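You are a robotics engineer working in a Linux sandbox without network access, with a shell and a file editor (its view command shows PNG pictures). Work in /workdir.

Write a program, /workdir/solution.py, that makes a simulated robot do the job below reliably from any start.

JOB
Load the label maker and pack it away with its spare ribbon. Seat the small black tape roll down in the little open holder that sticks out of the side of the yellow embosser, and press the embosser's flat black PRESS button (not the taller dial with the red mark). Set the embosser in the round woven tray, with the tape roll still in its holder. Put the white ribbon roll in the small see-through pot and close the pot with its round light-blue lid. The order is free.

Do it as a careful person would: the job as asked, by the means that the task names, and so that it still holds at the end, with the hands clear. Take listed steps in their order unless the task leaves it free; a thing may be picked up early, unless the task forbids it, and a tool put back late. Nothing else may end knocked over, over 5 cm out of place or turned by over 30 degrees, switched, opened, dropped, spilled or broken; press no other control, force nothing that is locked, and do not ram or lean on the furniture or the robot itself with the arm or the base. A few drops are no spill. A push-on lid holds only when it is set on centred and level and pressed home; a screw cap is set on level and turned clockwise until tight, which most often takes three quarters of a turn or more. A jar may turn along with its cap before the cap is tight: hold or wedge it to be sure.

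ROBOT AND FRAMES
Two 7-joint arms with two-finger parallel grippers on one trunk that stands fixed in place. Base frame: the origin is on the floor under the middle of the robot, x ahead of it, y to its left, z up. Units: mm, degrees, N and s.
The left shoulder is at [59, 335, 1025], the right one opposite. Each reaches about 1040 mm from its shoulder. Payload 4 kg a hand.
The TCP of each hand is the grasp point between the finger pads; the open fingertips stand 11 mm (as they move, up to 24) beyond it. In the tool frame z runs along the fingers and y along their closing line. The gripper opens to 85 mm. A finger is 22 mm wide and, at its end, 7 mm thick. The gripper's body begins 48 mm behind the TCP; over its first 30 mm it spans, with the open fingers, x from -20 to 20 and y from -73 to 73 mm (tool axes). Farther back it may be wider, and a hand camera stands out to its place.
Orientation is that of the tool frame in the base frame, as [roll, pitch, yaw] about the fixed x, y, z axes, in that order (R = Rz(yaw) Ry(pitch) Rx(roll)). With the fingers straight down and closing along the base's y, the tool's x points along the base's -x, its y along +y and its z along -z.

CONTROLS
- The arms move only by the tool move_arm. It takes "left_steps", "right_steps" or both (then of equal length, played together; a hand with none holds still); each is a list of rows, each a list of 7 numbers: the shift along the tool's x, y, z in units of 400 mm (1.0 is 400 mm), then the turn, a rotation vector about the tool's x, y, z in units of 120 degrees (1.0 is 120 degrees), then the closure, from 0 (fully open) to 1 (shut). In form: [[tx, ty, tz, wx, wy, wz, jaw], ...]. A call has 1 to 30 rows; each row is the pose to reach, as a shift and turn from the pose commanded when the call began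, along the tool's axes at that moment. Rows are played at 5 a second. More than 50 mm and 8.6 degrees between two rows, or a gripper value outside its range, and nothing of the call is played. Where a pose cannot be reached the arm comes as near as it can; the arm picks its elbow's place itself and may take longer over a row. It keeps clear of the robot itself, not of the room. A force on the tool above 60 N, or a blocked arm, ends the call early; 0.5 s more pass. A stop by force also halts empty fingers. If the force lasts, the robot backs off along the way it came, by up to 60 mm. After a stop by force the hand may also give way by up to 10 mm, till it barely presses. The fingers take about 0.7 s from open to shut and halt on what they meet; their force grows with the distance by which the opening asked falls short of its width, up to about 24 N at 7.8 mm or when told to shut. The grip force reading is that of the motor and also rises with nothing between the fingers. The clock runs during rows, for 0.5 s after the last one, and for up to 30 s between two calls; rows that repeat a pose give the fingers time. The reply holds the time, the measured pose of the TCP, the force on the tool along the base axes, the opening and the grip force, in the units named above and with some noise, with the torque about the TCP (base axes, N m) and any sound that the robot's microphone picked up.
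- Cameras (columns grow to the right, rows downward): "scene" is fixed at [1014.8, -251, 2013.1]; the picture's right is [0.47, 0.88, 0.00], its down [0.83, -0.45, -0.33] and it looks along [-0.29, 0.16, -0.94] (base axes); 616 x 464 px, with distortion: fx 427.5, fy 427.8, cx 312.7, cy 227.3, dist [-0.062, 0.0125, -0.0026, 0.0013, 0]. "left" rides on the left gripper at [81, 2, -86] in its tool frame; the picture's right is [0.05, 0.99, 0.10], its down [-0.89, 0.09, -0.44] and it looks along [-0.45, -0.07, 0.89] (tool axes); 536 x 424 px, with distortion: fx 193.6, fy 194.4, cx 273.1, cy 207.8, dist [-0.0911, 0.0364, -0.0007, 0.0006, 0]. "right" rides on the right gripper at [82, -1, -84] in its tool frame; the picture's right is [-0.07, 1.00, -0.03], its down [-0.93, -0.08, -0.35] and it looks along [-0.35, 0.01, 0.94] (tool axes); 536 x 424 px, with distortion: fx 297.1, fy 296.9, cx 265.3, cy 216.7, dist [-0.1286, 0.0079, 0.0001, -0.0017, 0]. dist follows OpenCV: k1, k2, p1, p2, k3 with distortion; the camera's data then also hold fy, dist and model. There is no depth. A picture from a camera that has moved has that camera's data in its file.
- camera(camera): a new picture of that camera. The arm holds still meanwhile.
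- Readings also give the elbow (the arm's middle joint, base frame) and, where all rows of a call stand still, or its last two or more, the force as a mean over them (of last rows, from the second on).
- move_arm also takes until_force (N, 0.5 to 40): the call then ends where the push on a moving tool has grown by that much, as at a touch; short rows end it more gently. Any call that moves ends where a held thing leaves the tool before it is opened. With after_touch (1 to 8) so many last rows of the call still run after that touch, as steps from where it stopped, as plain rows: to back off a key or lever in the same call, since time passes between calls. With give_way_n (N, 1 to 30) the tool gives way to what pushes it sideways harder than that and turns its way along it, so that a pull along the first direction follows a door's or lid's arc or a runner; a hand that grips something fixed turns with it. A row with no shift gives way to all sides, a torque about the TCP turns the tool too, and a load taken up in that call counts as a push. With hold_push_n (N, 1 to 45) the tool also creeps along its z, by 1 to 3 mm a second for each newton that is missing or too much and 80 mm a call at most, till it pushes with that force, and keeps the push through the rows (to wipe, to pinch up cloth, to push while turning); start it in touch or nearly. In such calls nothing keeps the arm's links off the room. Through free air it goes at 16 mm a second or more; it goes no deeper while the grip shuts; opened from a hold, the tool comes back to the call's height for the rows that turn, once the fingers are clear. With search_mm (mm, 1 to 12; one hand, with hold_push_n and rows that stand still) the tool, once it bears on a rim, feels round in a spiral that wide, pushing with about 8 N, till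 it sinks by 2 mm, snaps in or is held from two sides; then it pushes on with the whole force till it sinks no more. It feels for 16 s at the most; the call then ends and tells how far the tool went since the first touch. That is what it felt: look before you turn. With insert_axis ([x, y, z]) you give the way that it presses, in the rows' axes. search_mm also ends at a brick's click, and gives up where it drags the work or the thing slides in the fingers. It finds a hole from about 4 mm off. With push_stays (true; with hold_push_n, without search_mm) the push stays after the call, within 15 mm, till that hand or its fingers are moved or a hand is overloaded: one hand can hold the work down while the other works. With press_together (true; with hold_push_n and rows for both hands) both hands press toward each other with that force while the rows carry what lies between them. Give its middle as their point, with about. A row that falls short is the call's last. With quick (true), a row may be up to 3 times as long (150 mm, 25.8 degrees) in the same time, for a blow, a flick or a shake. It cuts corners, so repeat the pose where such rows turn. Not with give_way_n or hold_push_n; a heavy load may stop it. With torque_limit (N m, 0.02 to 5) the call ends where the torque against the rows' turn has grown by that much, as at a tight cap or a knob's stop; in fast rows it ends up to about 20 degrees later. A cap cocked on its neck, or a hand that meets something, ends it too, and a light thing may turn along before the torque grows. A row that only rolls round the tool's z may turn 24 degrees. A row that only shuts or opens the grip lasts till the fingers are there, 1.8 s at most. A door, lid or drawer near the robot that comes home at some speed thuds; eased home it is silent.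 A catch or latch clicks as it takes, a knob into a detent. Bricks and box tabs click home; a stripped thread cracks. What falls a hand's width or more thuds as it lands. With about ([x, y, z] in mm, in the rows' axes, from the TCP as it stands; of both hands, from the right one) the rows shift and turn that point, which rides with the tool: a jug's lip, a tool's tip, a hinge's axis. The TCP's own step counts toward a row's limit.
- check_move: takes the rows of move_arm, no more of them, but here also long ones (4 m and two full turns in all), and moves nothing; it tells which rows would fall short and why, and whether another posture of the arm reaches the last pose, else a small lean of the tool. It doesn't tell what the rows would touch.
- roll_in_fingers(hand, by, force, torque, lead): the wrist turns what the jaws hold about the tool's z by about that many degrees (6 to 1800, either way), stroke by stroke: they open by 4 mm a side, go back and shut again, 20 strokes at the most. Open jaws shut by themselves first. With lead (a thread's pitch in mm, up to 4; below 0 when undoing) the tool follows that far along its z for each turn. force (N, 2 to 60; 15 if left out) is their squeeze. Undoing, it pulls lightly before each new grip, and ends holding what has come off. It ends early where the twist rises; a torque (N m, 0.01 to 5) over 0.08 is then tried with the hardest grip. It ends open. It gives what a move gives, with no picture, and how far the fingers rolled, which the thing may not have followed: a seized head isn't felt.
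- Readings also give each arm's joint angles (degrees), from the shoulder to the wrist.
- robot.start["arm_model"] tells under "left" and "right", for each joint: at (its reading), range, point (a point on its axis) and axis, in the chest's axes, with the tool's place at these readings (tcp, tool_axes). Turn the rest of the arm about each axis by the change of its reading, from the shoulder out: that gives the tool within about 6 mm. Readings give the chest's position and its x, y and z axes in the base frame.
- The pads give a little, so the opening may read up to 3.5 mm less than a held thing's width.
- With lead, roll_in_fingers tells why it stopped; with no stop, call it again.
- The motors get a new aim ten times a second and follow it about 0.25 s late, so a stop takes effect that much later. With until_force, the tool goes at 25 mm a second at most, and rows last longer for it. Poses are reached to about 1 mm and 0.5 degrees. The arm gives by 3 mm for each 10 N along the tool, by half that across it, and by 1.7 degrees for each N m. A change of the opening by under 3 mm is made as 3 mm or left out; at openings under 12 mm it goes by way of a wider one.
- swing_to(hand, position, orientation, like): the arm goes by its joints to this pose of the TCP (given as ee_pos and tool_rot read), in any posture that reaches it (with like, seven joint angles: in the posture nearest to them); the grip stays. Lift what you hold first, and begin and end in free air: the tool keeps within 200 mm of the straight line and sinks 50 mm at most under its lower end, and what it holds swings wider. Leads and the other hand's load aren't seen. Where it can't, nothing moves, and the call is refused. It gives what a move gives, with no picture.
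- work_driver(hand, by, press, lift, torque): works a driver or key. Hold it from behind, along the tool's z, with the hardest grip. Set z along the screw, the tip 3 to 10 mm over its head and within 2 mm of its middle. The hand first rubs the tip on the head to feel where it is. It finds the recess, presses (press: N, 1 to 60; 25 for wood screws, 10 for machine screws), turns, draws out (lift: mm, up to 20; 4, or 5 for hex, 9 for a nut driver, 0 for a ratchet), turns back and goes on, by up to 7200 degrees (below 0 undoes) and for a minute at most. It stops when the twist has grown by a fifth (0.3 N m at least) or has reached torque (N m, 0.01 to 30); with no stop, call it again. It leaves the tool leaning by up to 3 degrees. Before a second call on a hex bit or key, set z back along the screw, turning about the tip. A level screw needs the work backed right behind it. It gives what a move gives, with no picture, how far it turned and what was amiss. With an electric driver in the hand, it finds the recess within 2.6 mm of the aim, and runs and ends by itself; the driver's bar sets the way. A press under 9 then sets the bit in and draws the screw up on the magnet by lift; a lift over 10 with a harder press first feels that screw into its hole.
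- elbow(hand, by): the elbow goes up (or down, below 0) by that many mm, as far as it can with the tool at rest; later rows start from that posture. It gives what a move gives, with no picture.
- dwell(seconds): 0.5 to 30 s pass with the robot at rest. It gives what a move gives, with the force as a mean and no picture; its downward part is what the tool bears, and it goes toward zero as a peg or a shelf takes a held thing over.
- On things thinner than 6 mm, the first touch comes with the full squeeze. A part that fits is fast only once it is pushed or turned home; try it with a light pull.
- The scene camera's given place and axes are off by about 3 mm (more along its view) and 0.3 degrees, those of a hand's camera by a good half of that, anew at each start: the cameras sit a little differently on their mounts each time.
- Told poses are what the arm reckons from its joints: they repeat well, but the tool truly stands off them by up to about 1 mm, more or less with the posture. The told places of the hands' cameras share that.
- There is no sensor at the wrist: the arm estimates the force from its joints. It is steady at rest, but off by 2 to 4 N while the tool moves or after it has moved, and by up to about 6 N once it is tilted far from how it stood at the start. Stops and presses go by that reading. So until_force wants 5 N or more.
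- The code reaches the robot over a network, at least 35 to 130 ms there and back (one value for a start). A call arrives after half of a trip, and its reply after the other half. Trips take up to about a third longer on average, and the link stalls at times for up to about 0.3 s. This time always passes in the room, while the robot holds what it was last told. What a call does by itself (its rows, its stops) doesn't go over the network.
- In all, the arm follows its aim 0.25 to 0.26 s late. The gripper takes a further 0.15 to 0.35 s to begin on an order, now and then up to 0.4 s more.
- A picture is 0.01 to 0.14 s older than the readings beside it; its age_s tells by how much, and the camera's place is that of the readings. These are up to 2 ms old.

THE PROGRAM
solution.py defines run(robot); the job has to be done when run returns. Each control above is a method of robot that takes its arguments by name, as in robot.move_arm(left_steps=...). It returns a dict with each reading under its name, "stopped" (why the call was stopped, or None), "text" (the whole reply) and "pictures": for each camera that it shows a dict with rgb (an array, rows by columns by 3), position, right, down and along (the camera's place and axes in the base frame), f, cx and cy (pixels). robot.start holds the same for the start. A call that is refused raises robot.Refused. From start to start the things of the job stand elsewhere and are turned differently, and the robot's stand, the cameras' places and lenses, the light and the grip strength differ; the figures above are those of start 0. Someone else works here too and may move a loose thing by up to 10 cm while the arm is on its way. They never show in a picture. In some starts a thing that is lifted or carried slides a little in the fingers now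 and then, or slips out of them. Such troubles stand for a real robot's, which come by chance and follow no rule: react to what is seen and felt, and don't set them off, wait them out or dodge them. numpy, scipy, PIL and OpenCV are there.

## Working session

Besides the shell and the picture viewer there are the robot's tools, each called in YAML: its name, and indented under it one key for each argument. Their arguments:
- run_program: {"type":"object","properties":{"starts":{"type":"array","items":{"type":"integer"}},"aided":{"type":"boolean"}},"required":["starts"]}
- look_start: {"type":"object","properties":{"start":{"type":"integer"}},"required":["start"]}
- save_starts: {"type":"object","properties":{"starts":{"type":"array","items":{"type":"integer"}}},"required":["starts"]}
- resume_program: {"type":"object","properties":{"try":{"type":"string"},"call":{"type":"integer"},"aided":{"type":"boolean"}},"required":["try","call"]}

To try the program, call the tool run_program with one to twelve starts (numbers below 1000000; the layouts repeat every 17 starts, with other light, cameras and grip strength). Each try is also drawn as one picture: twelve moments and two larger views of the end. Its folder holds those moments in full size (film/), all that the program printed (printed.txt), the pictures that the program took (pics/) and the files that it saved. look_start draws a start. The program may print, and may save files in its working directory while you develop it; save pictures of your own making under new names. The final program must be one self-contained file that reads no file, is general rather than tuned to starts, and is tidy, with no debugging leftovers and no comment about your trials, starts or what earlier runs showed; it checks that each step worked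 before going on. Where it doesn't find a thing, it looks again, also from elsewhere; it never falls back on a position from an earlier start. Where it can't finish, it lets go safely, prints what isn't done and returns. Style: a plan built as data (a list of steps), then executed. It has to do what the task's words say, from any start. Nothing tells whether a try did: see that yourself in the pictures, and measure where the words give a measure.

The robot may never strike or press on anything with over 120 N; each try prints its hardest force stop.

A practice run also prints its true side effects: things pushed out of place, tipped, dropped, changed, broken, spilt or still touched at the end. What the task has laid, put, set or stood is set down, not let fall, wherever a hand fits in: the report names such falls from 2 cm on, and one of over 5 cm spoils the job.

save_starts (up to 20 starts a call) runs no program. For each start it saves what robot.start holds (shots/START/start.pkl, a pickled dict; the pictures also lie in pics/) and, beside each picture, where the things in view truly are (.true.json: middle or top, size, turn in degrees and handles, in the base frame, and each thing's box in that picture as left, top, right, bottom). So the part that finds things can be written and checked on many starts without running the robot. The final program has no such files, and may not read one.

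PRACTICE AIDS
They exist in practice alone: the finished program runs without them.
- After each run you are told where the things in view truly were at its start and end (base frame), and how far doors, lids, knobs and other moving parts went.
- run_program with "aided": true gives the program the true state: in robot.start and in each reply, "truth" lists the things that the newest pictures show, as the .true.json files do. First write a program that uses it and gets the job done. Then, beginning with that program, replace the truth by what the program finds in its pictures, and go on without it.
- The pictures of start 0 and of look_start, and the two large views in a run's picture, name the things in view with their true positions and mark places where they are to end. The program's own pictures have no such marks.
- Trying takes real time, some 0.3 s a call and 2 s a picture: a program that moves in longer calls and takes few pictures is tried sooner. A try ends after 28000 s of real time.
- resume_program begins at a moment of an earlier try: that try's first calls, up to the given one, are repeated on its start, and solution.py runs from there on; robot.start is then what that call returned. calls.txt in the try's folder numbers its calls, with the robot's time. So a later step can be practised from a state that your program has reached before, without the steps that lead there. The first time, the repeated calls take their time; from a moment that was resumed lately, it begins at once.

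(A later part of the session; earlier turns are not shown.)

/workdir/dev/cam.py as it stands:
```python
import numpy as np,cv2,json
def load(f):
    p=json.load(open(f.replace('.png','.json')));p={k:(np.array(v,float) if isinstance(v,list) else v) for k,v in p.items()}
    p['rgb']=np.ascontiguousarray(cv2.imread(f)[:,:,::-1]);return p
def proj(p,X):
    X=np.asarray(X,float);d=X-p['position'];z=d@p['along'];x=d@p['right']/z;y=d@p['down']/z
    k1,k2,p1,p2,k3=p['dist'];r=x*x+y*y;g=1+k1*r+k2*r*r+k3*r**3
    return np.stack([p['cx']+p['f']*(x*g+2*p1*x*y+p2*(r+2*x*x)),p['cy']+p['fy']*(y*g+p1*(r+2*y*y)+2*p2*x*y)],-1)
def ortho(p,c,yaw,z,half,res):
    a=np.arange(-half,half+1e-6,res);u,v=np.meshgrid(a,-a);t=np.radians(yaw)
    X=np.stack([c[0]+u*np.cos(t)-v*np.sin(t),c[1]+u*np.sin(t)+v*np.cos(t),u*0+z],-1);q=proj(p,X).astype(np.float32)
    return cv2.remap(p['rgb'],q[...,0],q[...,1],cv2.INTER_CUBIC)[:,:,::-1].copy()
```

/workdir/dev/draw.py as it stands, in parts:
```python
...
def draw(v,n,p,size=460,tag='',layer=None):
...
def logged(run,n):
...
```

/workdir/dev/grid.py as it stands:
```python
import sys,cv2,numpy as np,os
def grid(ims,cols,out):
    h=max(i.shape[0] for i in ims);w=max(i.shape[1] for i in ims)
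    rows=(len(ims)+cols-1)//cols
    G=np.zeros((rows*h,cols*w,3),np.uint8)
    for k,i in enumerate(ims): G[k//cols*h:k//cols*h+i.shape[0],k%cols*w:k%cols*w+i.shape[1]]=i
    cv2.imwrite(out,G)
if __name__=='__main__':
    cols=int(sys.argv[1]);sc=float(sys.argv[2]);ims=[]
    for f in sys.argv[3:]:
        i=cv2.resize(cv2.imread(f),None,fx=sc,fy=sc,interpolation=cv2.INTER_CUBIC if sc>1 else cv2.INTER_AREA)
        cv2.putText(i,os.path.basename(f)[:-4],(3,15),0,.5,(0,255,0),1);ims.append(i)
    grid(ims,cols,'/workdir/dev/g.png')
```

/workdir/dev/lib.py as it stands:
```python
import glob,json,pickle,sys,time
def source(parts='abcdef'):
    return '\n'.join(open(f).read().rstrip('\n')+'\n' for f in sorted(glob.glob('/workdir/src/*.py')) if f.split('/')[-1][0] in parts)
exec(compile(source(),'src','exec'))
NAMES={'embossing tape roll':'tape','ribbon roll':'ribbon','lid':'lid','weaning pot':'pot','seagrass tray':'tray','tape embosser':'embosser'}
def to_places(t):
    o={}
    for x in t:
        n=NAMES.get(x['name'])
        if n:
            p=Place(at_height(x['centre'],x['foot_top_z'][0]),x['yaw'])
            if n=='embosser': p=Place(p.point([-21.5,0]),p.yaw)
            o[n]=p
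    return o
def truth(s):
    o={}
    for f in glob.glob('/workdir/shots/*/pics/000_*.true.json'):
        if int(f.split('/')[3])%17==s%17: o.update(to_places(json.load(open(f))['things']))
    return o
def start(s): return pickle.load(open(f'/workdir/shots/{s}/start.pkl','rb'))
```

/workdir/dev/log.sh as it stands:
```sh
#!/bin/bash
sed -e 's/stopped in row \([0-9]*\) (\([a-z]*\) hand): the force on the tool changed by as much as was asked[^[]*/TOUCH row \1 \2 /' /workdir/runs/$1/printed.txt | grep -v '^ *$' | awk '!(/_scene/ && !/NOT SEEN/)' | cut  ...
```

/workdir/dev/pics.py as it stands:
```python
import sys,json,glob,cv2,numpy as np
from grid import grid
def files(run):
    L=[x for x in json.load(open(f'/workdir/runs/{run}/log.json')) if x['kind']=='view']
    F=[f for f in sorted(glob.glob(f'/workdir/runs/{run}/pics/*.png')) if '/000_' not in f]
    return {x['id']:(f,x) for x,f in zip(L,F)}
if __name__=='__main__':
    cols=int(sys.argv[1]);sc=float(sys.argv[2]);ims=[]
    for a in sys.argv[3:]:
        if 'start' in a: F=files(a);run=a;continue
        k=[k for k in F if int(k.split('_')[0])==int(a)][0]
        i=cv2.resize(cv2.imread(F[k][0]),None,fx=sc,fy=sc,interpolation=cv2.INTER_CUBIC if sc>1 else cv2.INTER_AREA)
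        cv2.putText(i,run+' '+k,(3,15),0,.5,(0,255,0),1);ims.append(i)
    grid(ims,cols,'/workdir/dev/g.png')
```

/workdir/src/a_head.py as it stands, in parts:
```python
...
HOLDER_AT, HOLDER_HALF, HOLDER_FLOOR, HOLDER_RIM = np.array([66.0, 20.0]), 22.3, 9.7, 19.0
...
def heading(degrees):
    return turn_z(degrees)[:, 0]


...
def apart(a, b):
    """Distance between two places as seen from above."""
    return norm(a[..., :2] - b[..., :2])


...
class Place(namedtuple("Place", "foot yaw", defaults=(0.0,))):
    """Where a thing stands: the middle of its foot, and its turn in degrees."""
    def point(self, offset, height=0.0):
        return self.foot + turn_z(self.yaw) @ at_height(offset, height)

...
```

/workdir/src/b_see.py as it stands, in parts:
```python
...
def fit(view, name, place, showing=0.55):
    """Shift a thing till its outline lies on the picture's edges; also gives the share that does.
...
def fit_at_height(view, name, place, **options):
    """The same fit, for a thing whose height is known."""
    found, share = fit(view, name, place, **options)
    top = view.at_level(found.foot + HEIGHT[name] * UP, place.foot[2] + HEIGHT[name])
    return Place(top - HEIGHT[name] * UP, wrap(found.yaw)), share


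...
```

View /workdir/dev/g.png

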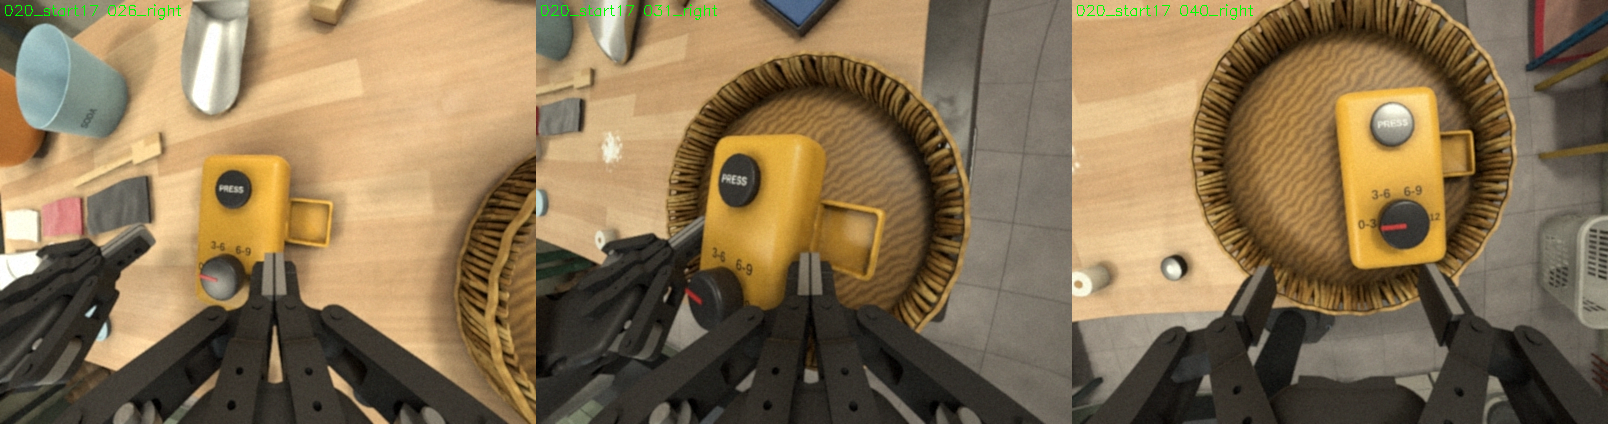

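```bash
cd /workdir; for d in runs/020_*; do echo "$d"; dev/log.sh $(basename $d) 170 | grep -E "snap|lid now" | tail -4; done
```

```text
runs/020_start12
      ~ lid now [771. 163. 962.] (was [ 728.  200. 1005.]) tilt 0
      ~ lid now [799. 143. 945.] (was [771. 163. 962.]) tilt 0
#127 t236.0 press lid snap
    #133 t243.5  ['heard: snap'] [([800.3, 144.5, 978.6], [0.3, 0.9, 7.3], 0.0)]
runs/020_start13
      ~ lid now [715. 347. 956.] (was [ 687.  351. 1002.]) tilt 0
      ~ lid now [750. 346. 940.] (was [715. 347. 956.]) tilt 0
#121 t222.1 press lid snap
    #128 t231.1  ['heard: snap'] [([754.0, 342.9, 972.4], [-2.4, -0.5, 13.5], 0.0)]
runs/020_start15
      ~ lid now [633.  80. 966.] (was [ 628.  115. 1012.]) tilt 0
      ~ lid now [636.  45. 950.] (was [633.  80. 966.]) tilt 0
#142 t259.5 press lid snap
    #148 t268.0  ['heard: snap'] [([644.4, 42.1, 982.4], [-0.6, -1.6, 8.7], 0.0)]
runs/020_start16
      ~ lid now [656. 188. 963.] (was [ 651.  219. 1011.]) tilt 0
      ~ lid now [659. 154. 947.] (was [656. 188. 963.]) tilt 0
#117 t208.5 press lid snap
    #125 t219.3  ['heard: snap'] [([669.2, 151.2, 979.3], [-1.5, 2.2, 19.8], 0.0)]
runs/020_start17
      ~ lid now [781. 266. 963.] (was [ 731.  272. 1007.]) tilt 0
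      ~ lid now [810. 260. 947.] (was [781. 266. 963.]) tilt 0
#110 t202.8 press lid snap
    #120 t214.1  ['heard: snap'] [([811.1, 260.4, 980.1], [-3.1, 1.2, 20.9], 0.0)]
runs/020_start18
      ~ lid now [ 614.  277. 1005.] (was [643. 180. 899.]) tilt 0
      ~ lid now [610. 306. 959.] (was [ 614.  277. 1005.]) tilt 0
    #102 t194.9 TOUCH row 4 left ['heard: snap'] [([607.8, 350.0, 959.3], [0.0, 0.7, -0.6], 70.1)]
      ~ lid now [607. 342. 941.] (was [610. 306. 959.]) tilt 0
runs/020_start20
      ~ lid now [ 712.  296. 1005.] (was [640. 417. 901.]) tilt 1
      ~ lid now [716. 326. 960.] (was [ 712.  296. 1005.]) tilt 0
    #107 t200.5 TOUCH row 4 left ['heard: snap'] [([714.7, 368.8, 961.5], [0.4, -1.5, 1.9], 69.7)]
      ~ lid now [716. 361. 943.] (was [716. 326. 960.]) tilt 0
runs/020_start22
      ~ lid now [703. 238. 964.] (was [ 674.  243. 1009.]) tilt 0
      ~ lid now [735. 233. 948.] (was [703. 238. 964.]) tilt 0
#134 t259.2 press lid snap
    #141 t267.4  ['heard: snap'] [([741.7, 231.6, 981.5], [-1.9, -1.8, 13.9], 0.0)]
runs/020_start29
      ~ lid now [753. 142. 962.] (was [ 709.  157. 1006.]) tilt 0
      ~ lid now [788. 134. 945.] (was [753. 142. 962.]) tilt 0
#127 t240.0 press lid snap
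    #138 t253.2  ['heard: snap'] [([791.7, 133.5, 978.1], [-3.5, 2.5, 27.3], 0.0)]
runs/020_start31
      ~ lid now [690. 278. 957.] (was [ 679.  300. 1004.]) tilt 0
      ~ lid now [710. 250. 942.] (was [690. 278. 957.]) tilt 0
#108 t192.9 press lid snap
    #120 t206.8  ['heard: snap'] [([720.0, 246.9, 973.5], [-3.6, -0.3, 35.2], 0.0)]
runs/020_start32
      ~ lid now [633.  80. 965.] (was [ 631.  113. 1012.]) tilt 0
      ~ lid now [634.  44. 950.] (was [633.  80. 965.]) tilt 0
#113 t203.6 press lid snap
    #122 t215.0  ['heard: snap'] [([642.7, 39.7, 981.7], [-2.1, 1.4, 22.9], 0.0)]
runs/020_start33
      ~ lid now [654. 187. 963.] (was [ 649.  218. 1010.]) tilt 0
      ~ lid now [657. 152. 947.] (was [654. 187. 963.]) tilt 0
#109 t195.3 press lid snap
    #121 t209.9  ['heard: snap'] [([667.4, 149.3, 979.2], [-5.7, 2.2, 37.9], 0.0)]
```

```bash
cd /workdir; dev/log.sh 020_start22 190 | sed -n 17,75p
```

```text
#19 t46.2 carry_embosser
#19 t46.2 inspect tray
    021_right tray [ 733.2 -261.   905.3] 0.0 like 1.00 err [ 2.2  2.  -0.7] 0.0 tilt 0
#21 t50.0 inspect embosser
    024_left embosser [761.3  62.2 905.3] 100.0 like 1.47 err [ 0.5 -0.6 -0.7] 0.0 tilt 0
    carry cost 13 Place(foot=array([ 717.2, -266.4,  910.6]), yaw=100) 66.0
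    027_right embosser [761.5  64.7 905.3] 99.8 like 0.44 err [ 0.8  1.9 -0.7] -0.2 tilt 0
#27 t65.8 move_embosser
    #28 t69.0 TOUCH row 10 right [] [([739.8, 127.9, 969.5], [-0.1, -1.9, 0.8], 0.0), ([761.3, -5.7, 968.4], [-2.6, -0.1, 2.7], 0.0)]
    #29 t70.4 TOUCH row 4 right [] [([740.0, 128.1, 964.7], [0.3, -1.0, -0.6], 0.0), ([761.0, -6.0, 968.2], [-2.1, 0.3, 2.8], 0.0)]
Setback: something is in the way beside the embosser
#31 t76.7 survey
      ~ embosser now [847.7  53.8 906. ] (was [760.7  62.8 906. ]) tilt 0
    032_scene embosser NOT SEEN at former place
#32 t76.7 carry_embosser
#32 t76.7 inspect tray
    034_right tray [ 733.1 -261.1  905.3] 0.0 like 1.00 err [ 2.1  1.9 -0.7] 0.0 tilt 0
#34 t80.7 inspect embosser
    037_left embosser [847.6  52.6 905.3] 99.5 like 1.36 err [-0.1 -1.2 -0.7] -0.5 tilt 0
    carry cost 15 Place(foot=array([ 738. , -245.7,  910.6]), yaw=110) 66.0
    040_right embosser [847.5  55.6 905.3] 99.3 like 0.36 err [-0.2  1.8 -0.7] -0.7 tilt 0
#40 t97.0 move_embosser
    give [array([ 1.3, 12.2,  0.3]), array([  4.1, -11.4,  -0.2])]
    give [array([ 2.7, 11.8, -3.9]), array([  4.4, -11.6,  -3.5])]
    give [array([ 2.4, 10.5, -5.2]), array([  5.2, -14.3,  -1.3])]
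      ~ embosser now [ 740.3 -249.6  961. ] (was [847.7  53.8 906. ]) tilt 4
#50 t119.4 inspect embosser
      ~ embosser now [ 738.4 -246.2  912. ] (was [ 740.3 -249.6  961. ]) tilt 0
    054_right embosser [ 739.8 -244.3  910.6] 110.2 like 1.17 err [ 1.5  1.9 -1.4] 0.2 tilt 0
#54 t128.0 pick_up tape
    056_right tape [641.9 205.7 905.3] 0.0 like 1.50 err [-1.1  3.7 -0.7] 0.0 tilt 0
    lower short 0.0 give [-0.5  0.1 -1.8]
    059_right stands_at tape [ 0.4 -0.9  0. ] 0.97
#60 t138.6 put_in_place tape
    #62 t144.0 stopped in row 15 (right hand): the held thing left the tool; the commanded pose is now the measured one [] [([657.2, -11.8, 1029.0], [-0.4, 2.3, -0.2], 0.0)]
Setback: stopped in row 15 (right hand): the held thing left the tool; the commanded pose is now the measured one
#65 t151.2 survey
      ~ tape now [660.  11. 906.] (was [643. 202. 906.]) tilt 0
#66 t151.2 pick_up tape
    068_right tape [661.3  13.6 905.3] 0.0 like 1.50 err [ 1.3  2.6 -0.7] 0.0 tilt 0
    lower short 0.0 give [-0.5  0.   0.2]
    071_right stands_at tape [-0.  -0.2  0. ] 0.93
#72 t162.7 put_in_place tape
      ~ tape now [ 677. -123. 1003.] (was [660.  11. 906.]) tilt 0
    075_right held lean 6 gap 31.5 drift [0.5 1.4 0. ] offset [ -0.5   1.2 -29. ] true [  0.8  -0.7 -28.8] tilt 0
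    075_right embosser [ 739.5 -246.8  910.6] 110.1 like 0.85 err [ 1.2 -0.6 -1.4] 0.1 tilt 0
    lower short 0.0 give [ 0.2 -0.2  0.9]
      ~ tape now [ 696. -191.  942.] (was [ 677. -123. 1003.]) tilt 0
    078_right held lean 6 gap 31.5 drift [0.5 1.4 0. ] offset [ -0.5   1.2 -29. ] true [  1.1  -0.6 -28.3] tilt 0
    078_right stands_at embosser [ 0.3 -0.7  0. ] 0.85
    lower short 0.0 give [ 0.3 -0.5  0.6]
    084_right embosser [ 739.9 -247.   910.6] 110.0 like 0.81 err [ 1.5 -0.8 -1.4] -0.0 tilt 0
    084_right tape [ 698.8 -191.1  920.3] -0.0 like 0.72 err [ 2.8 -1.1 -1.7] -0.0 tilt 0
#84 t180.5 press embosser click
    086_right embosser [ 739.9 -244.6  910.6] 110.2 like 0.93 err [ 1.5  1.6 -1.4] 0.2 tilt 0
    lower short 0.0 give [0.  0.1 0.9]
    #89 t188.9  ['heard: click'] [([706.3, -259.2, 985.4], [0.1, 0.2, 3.8], 0.0)]
#90 t190.3 pick_up ribbon
    094_left ribbon [619.1 108.9 905.3] -0.0 like 1.50 err [ 0.1 -1.1 -0.7] -0.0 tilt 0
```

```bash
cd /workdir; for d in runs/020_* runs/019_*; do echo -n "$d "; grep -B1 "move_embosser" $d/printed.txt | grep like | sed -e 's/embosser.*like//' -e 's/err.*//' | tr '\n' ' '; echo; done; cd dev; python pics.py 3 1 020_start22 27 40 020_start13 $(grep -B1 "move_embosser" ../runs/020_start13/printed.txt | head -1 | cut -c6-7)
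```

```text
runs/020_start12     026_right  0.49      042_right  0.76  
runs/020_start13     027_right  0.46  
runs/020_start15     027_right  0.89  
runs/020_start16     027_right  0.90  
runs/020_start17     026_right  0.86  
runs/020_start18     026_right  0.94  
runs/020_start20     031_right  0.73  
runs/020_start22     027_right  0.44      040_right  0.36  
runs/020_start29     026_right  0.73      042_right  0.73  
runs/020_start31     026_right  0.66  
runs/020_start32     031_right  0.83  
runs/020_start33     027_right  0.88  
runs/019_start1     027_right  0.90  
runs/019_start10     027_right  0.83      040_right  0.96  
runs/019_start11     026_right  0.92  
runs/019_start12     036_right  0.66      052_right  0.83  
runs/019_start2     026_right  0.79  
runs/019_start4     026_right  0.94      044_right  0.92      062_right  0.87      080_right  0.96      104_right  0.94  
runs/019_start6     026_right  0.73  
runs/019_start7     026_right  0.85  
runs/019_start8     026_right  0.64  
runs/019_start9     026_right  0.86  
```

View /workdir/dev/g.png

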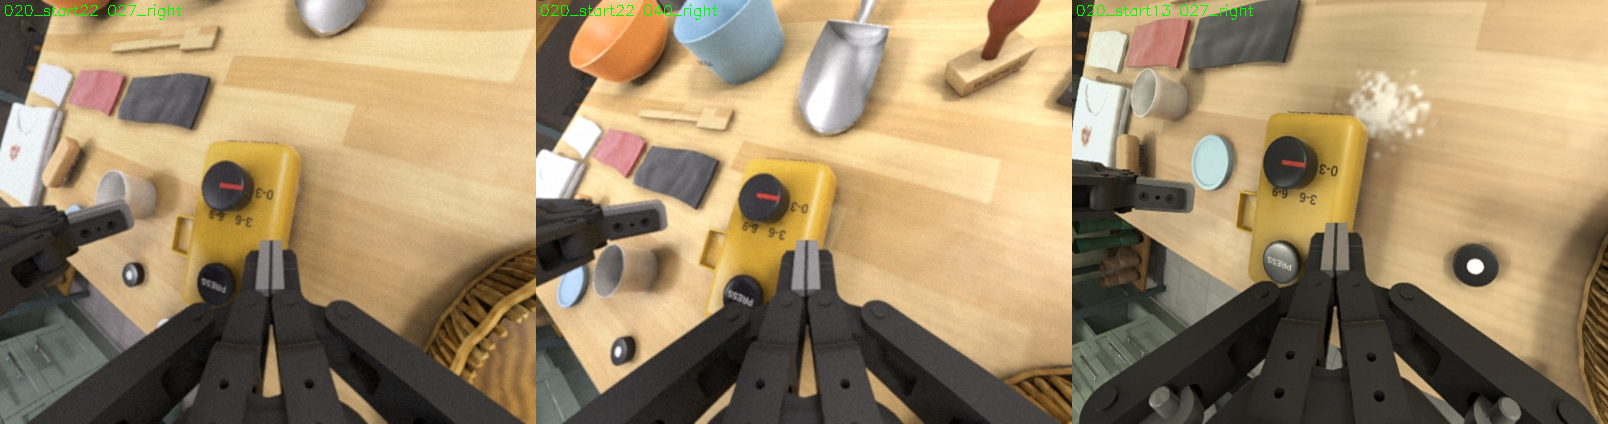

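```bash
cd /workdir/dev; cat draw.py; cat > t13.py <<'E'
from draw import *
import re
for d in sorted(glob.glob('/workdir/runs/0[12][09]_*')):
    run=d.split('/')[-1];L=open(d+'/printed.txt').read().split('\n')
    for i,l in enumerate(L):
        if 'move_embosser' in l:
            n=int(L[i-1].split('_')[0]);v,T=logged(run,n);e=T['embosser']
            f,s=fit_at_height(v,'embosser',e,showing=.18)
            bad=[]
            for r in (15,30,45,60,80,95):
                for a in range(0,360,45):
                    p=Place(e.foot+r*heading(e.yaw+a),e.yaw);f2,s2=fit_at_height(v,'embosser',p,showing=.18)
                    if apart(f2.point(HOLDER_AT),p.point(HOLDER_AT))<9: bad.append((round(float(s2),2),r,a))
            print(run,n,f'{s:.2f} {apart(f.point(HOLDER_AT),e.point(HOLDER_AT)):.1f}',sorted(bad)[::-1][:2])
E
python t13.py; grep -h "stands_at" ../runs/020_*/printed.txt ../runs/019_*/printed.txt | awk '{print $3, $NF}' | sort | awk '{if(c[$1]++<6) printf "%s %s; ",$1,$2}'
```

```text
from lib import *
from cam import load
from grid import grid
def draw(v,n,p,size=460,tag='',layer=None):
    E=np.vstack(outline(n,p,v.position));off,clear,px=edge_offsets(v,E,2.5)
    a=v.project(E[:,:3]);b=v.project(E[:,:3]+off[:,None]*E[:,3:6])
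    c=(a.min(0)+a.max(0))/2;half=np.ptp(a,axis=0).max()*.62+3;k=size/2/half
    M=np.array([[k,0,size/2-k*c[0]],[0,k,size/2-k*c[1]]])
    src=np.ascontiguousarray(v.picture['rgb'][:,:,::-1]).astype(np.uint8)
    if layer is not None: src=np.repeat(np.clip(np.nan_to_num(v.layers[...,1:2])*300+40,0,255).astype(np.uint8),3,2)
    src[np.isnan(v.layers[...,0]),0]=90
    im=cv2.warpAffine(src,M,(size,size),flags=cv2.INTER_CUBIC)
    for x,y,cl in zip(a,b,clear):
        cv2.circle(im,tuple(np.rint(M@[*x,1]).astype(int)),1,(255,0,0),-1)
        if np.isfinite(cl): cv2.circle(im,tuple(np.rint(M@[*y,1]).astype(int)),2,(0,255,0) if cl>.6 else (0,0,255),-1)
    cv2.putText(im,tag,(3,15),0,.5,(0,255,0),1)
    return im
def mask(v,pos,axes,gap):
    points,tip=hand_points(gap),tip_length(gap)
    for side in (-1,1):
        for low,high in ((tip-31,tip),(tip-49,tip-29),(-70,tip-43)):
            v.hide(pos+points[(side*points[:,1]>=0)&(points[:,2]>=low)&(points[:,2]<=high)]@axes.T)
def hand_view(f,gap):
    s=int(f.split('start')[1].split('/')[0]);v=View(load(f'../runs/{f}.png'));h=f.split('_')[-1];st=start(s);v0=View(st['pictures'][h])
    A0=Rotation.from_euler('xyz',st[h+'_tool_rot'],degrees=True).as_matrix();A=v.axes@v0.axes.T@A0
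    mask(v,v.position-A@A0.T@(v0.position-st[h+'_ee_pos']),A,gap);return v,truth(s)
from pics import files
def logged(run,n):
    F=files(run);k=[k for k in F if int(k.split('_')[0])==n][0];f,x=F[k];h=k.split('_')[1]
    v=View(load(f));T={k:Place(np.array(p[:3]),p[3]) for k,p in x['true'].items()}
    if h in HANDS:
        v0=View(load(f'/workdir/runs/{run}/pics/000_{h}.png'));s=int(run.split('start')[1])
        if 'pose' in x: pos,A=np.array(x['pose'][0]),np.array(x['pose'][1])
        else:
            st=start(s);A0=Rotation.from_euler('xyz',st[h+'_tool_rot'],degrees=True).as_matrix();A=v.axes@v0.axes.T@A0
            pos=v.position-A@A0.T@(v0.position-st[h+'_ee_pos'])
        v.position+=x['shift']*v.axes[:,2];mask(v,pos,A,np.clip(x['gap'],0,85));v.pose=pos,A
    return v,T
019_start1 27 0.95 2.3 [(0.8, 80, 90), (0.51, 15, 225)]
019_start10 27 0.92 0.6 [(0.61, 80, 270), (0.47, 15, 270)]
019_start10 40 0.98 1.6 [(0.52, 80, 270), (0.37, 45, 270)]
019_start11 26 0.96 2.5 [(0.54, 80, 270), (0.42, 45, 270)]
019_start12 36 0.81 3.1 [(0.53, 15, 90), (0.34, 95, 90)]
019_start12 52 0.91 2.9 [(0.4, 80, 270), (0.28, 45, 270)]
019_start2 26 0.89 2.2 [(0.44, 80, 270), (0.28, 45, 270)]
019_start4 26 0.97 2.0 [(0.46, 80, 270), (0.34, 30, 270)]
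019_start4 44 0.96 1.6 [(0.5, 80, 270), (0.42, 45, 270)]
019_start4 62 0.93 1.2 [(0.48, 80, 270), (0.42, 45, 270)]
019_start4 80 0.98 2.5 [(0.5, 80, 270), (0.45, 45, 270)]
019_start4 104 0.97 2.1 [(0.5, 80, 270), (0.45, 45, 270)]
019_start6 26 0.86 3.7 [(0.38, 80, 135), (0.28, 60, 180)]
019_start7 26 0.93 3.6 [(0.29, 15, 90), (0.24, 80, 270)]
019_start8 26 0.72 1.1 [(0.21, 30, 90), (0.2, 15, 0)]
019_start9 26 0.93 1.6 [(0.5, 80, 270), (0.37, 95, 270)]
020_start12 26 0.70 1.5 [(0.48, 15, 90), (0.42, 30, 90)]
020_start12 42 0.87 2.8 [(0.35, 80, 270), (0.31, 15, 90)]
020_start13 27 0.68 1.2 [(0.29, 80, 90), (0.26, 60, 135)]
020_start15 27 0.94 1.9 [(0.41, 80, 270), (0.38, 45, 270)]
020_start16 27 0.95 1.5 [(0.41, 80, 270), (0.39, 60, 270)]
020_start17 26 0.93 0.8 [(0.52, 80, 270), (0.35, 45, 270)]
020_start18 26 0.97 1.8 [(0.5, 80, 90), (0.45, 15, 225)]
020_start20 31 0.85 1.5 [(0.46, 80, 270), (0.46, 15, 270)]
020_start22 27 0.66 1.9 [(0.27, 45, 90), (0.27, 30, 90)]
020_start22 40 0.60 1.9 [(0.26, 15, 135), (0.25, 30, 225)]
020_start29 26 0.86 1.3 [(0.54, 15, 90), (0.43, 30, 90)]
020_start29 42 0.86 2.6 [(0.33, 45, 270), (0.32, 80, 270)]
020_start31 26 0.81 2.0 [(0.33, 60, 180), (0.29, 45, 90)]
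020_start32 31 0.91 2.1 [(0.41, 80, 270), (0.4, 45, 270)]
020_start33 27 0.94 2.6 [(0.41, 80, 270), (0.37, 45, 270)]
embosser 0.76; embosser 0.78; embosser 0.80; embosser 0.82; embosser 0.82; embosser 0.84; lid 0.90; lid 1.00; lid 1.00; lid 1.00; lid 1.00; lid 1.00; pot 0.42; pot 0.64; pot 0.75; pot 0.75; pot 0.79; pot 0.83; ribbon 0.04; ribbon 0.86; ribbon 0.88; ribbon 0.89; ribbon 0.89; ribbon 0.90; tape 0.00; tape 0.83; tape 0.88; tape 0.90; tape 0.90; tape 0.92; 
```

```bash
cd /workdir/dev; python - <<'E'
from draw import *
ims=[]
for run,n in (('020_start22',40),('020_start13',27),('020_start12',26)):
    v,T=logged(run,n);f,s=fit(v,'embosser',T['embosser']);ims+=[draw(v,'embosser',f,tag=run),draw(v,'embosser',f,layer=1)]
grid(ims,4,'g.png')
E
grep -h "stands_at pot" ../runs/020_*/printed.txt ../runs/019_*/printed.txt | awk '$NF<0.8'
```

```text
    091_left stands_at pot [ 3.7 -6.2  0. ] 0.42
    087_left stands_at pot [ 0.4 -3.2  0. ] 0.64
    097_left stands_at pot [-0.2 -0.6  0. ] 0.79
    083_left stands_at pot [ 1.9 -3.   0. ] 0.75
    156_left stands_at pot [ 0.6 -0.3  0. ] 0.75
```

View /workdir/dev/g.png

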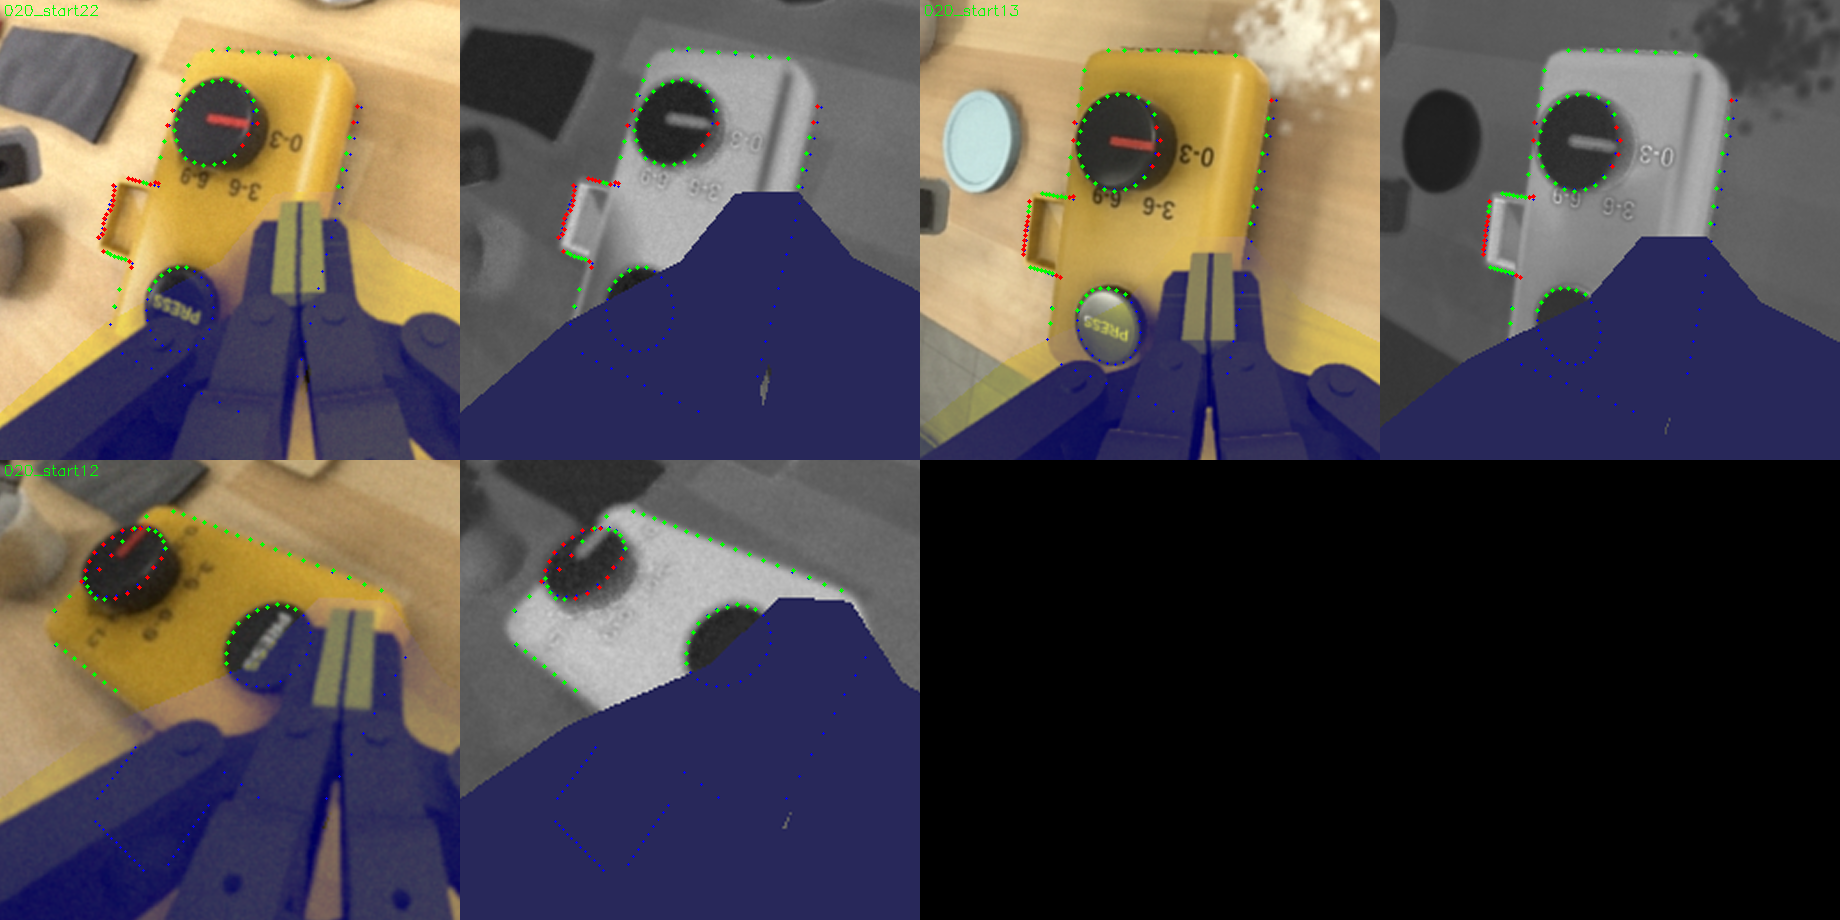

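```bash
cd /workdir; grep -B6 -E "stands_at pot .* 0\.(42|64|75)" runs/020_*/printed.txt runs/019_*/printed.txt | grep -E " pot " | cut -c1-200
```

```text
runs/020_start15/printed.txt-    088_left pot [638.   44.4 906.7] -0.0 like 1.46 err [ 3.   1.4 -0.3] -0.0 tilt 0
runs/020_start15/printed.txt:    091_left stands_at pot [ 3.7 -6.2  0. ] 0.42
runs/020_start16/printed.txt-    084_left pot [656.8 151.5 904.1] 0.0 like 1.50 err [-0.2 -0.5 -0.9] 0.0 tilt 0
runs/020_start16/printed.txt:    087_left stands_at pot [ 0.4 -3.2  0. ] 0.64
runs/020_start32/printed.txt-    080_left pot [635.5  43.  906.7] -0.0 like 1.50 err [ 0.5 -0.  -0.3] -0.0 tilt 0
runs/020_start32/printed.txt:    083_left stands_at pot [ 1.9 -3.   0. ] 0.75
runs/019_start4/printed.txt-    153_left pot [719.4  97.9 899.6] 0.0 like 1.20 err [ 1.4  0.9 -0.4] 0.0 tilt 0
runs/019_start4/printed.txt:    156_left stands_at pot [ 0.6 -0.3  0. ] 0.75
```

```bash
cd /workdir/dev; python - <<'E'
from draw import *
ims=[]
for run,n in (('020_start15',88),('020_start15',91),('020_start16',87),('020_start32',83)):
    v,T=logged(run,n);f,s=fit(v,'pot',T['pot']);ims+=[draw(v,'pot',T['pot'],tag=run+' true'),draw(v,'pot',f,layer=1,tag='fit')];print(f.foot-T['pot'].foot,s)
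grid(ims,4,'g.png')
E
```

```text
[2.93040598 1.38193448 1.98904544] 1.0
[  4.06440555  -1.23695983 -14.97006842] 0.43243243243243246
[ 0.86934811 -3.67598345 14.67918988] 0.5666666666666667
[ 2.16183906 -2.60748378 12.28455501] 0.4838709677419355
```

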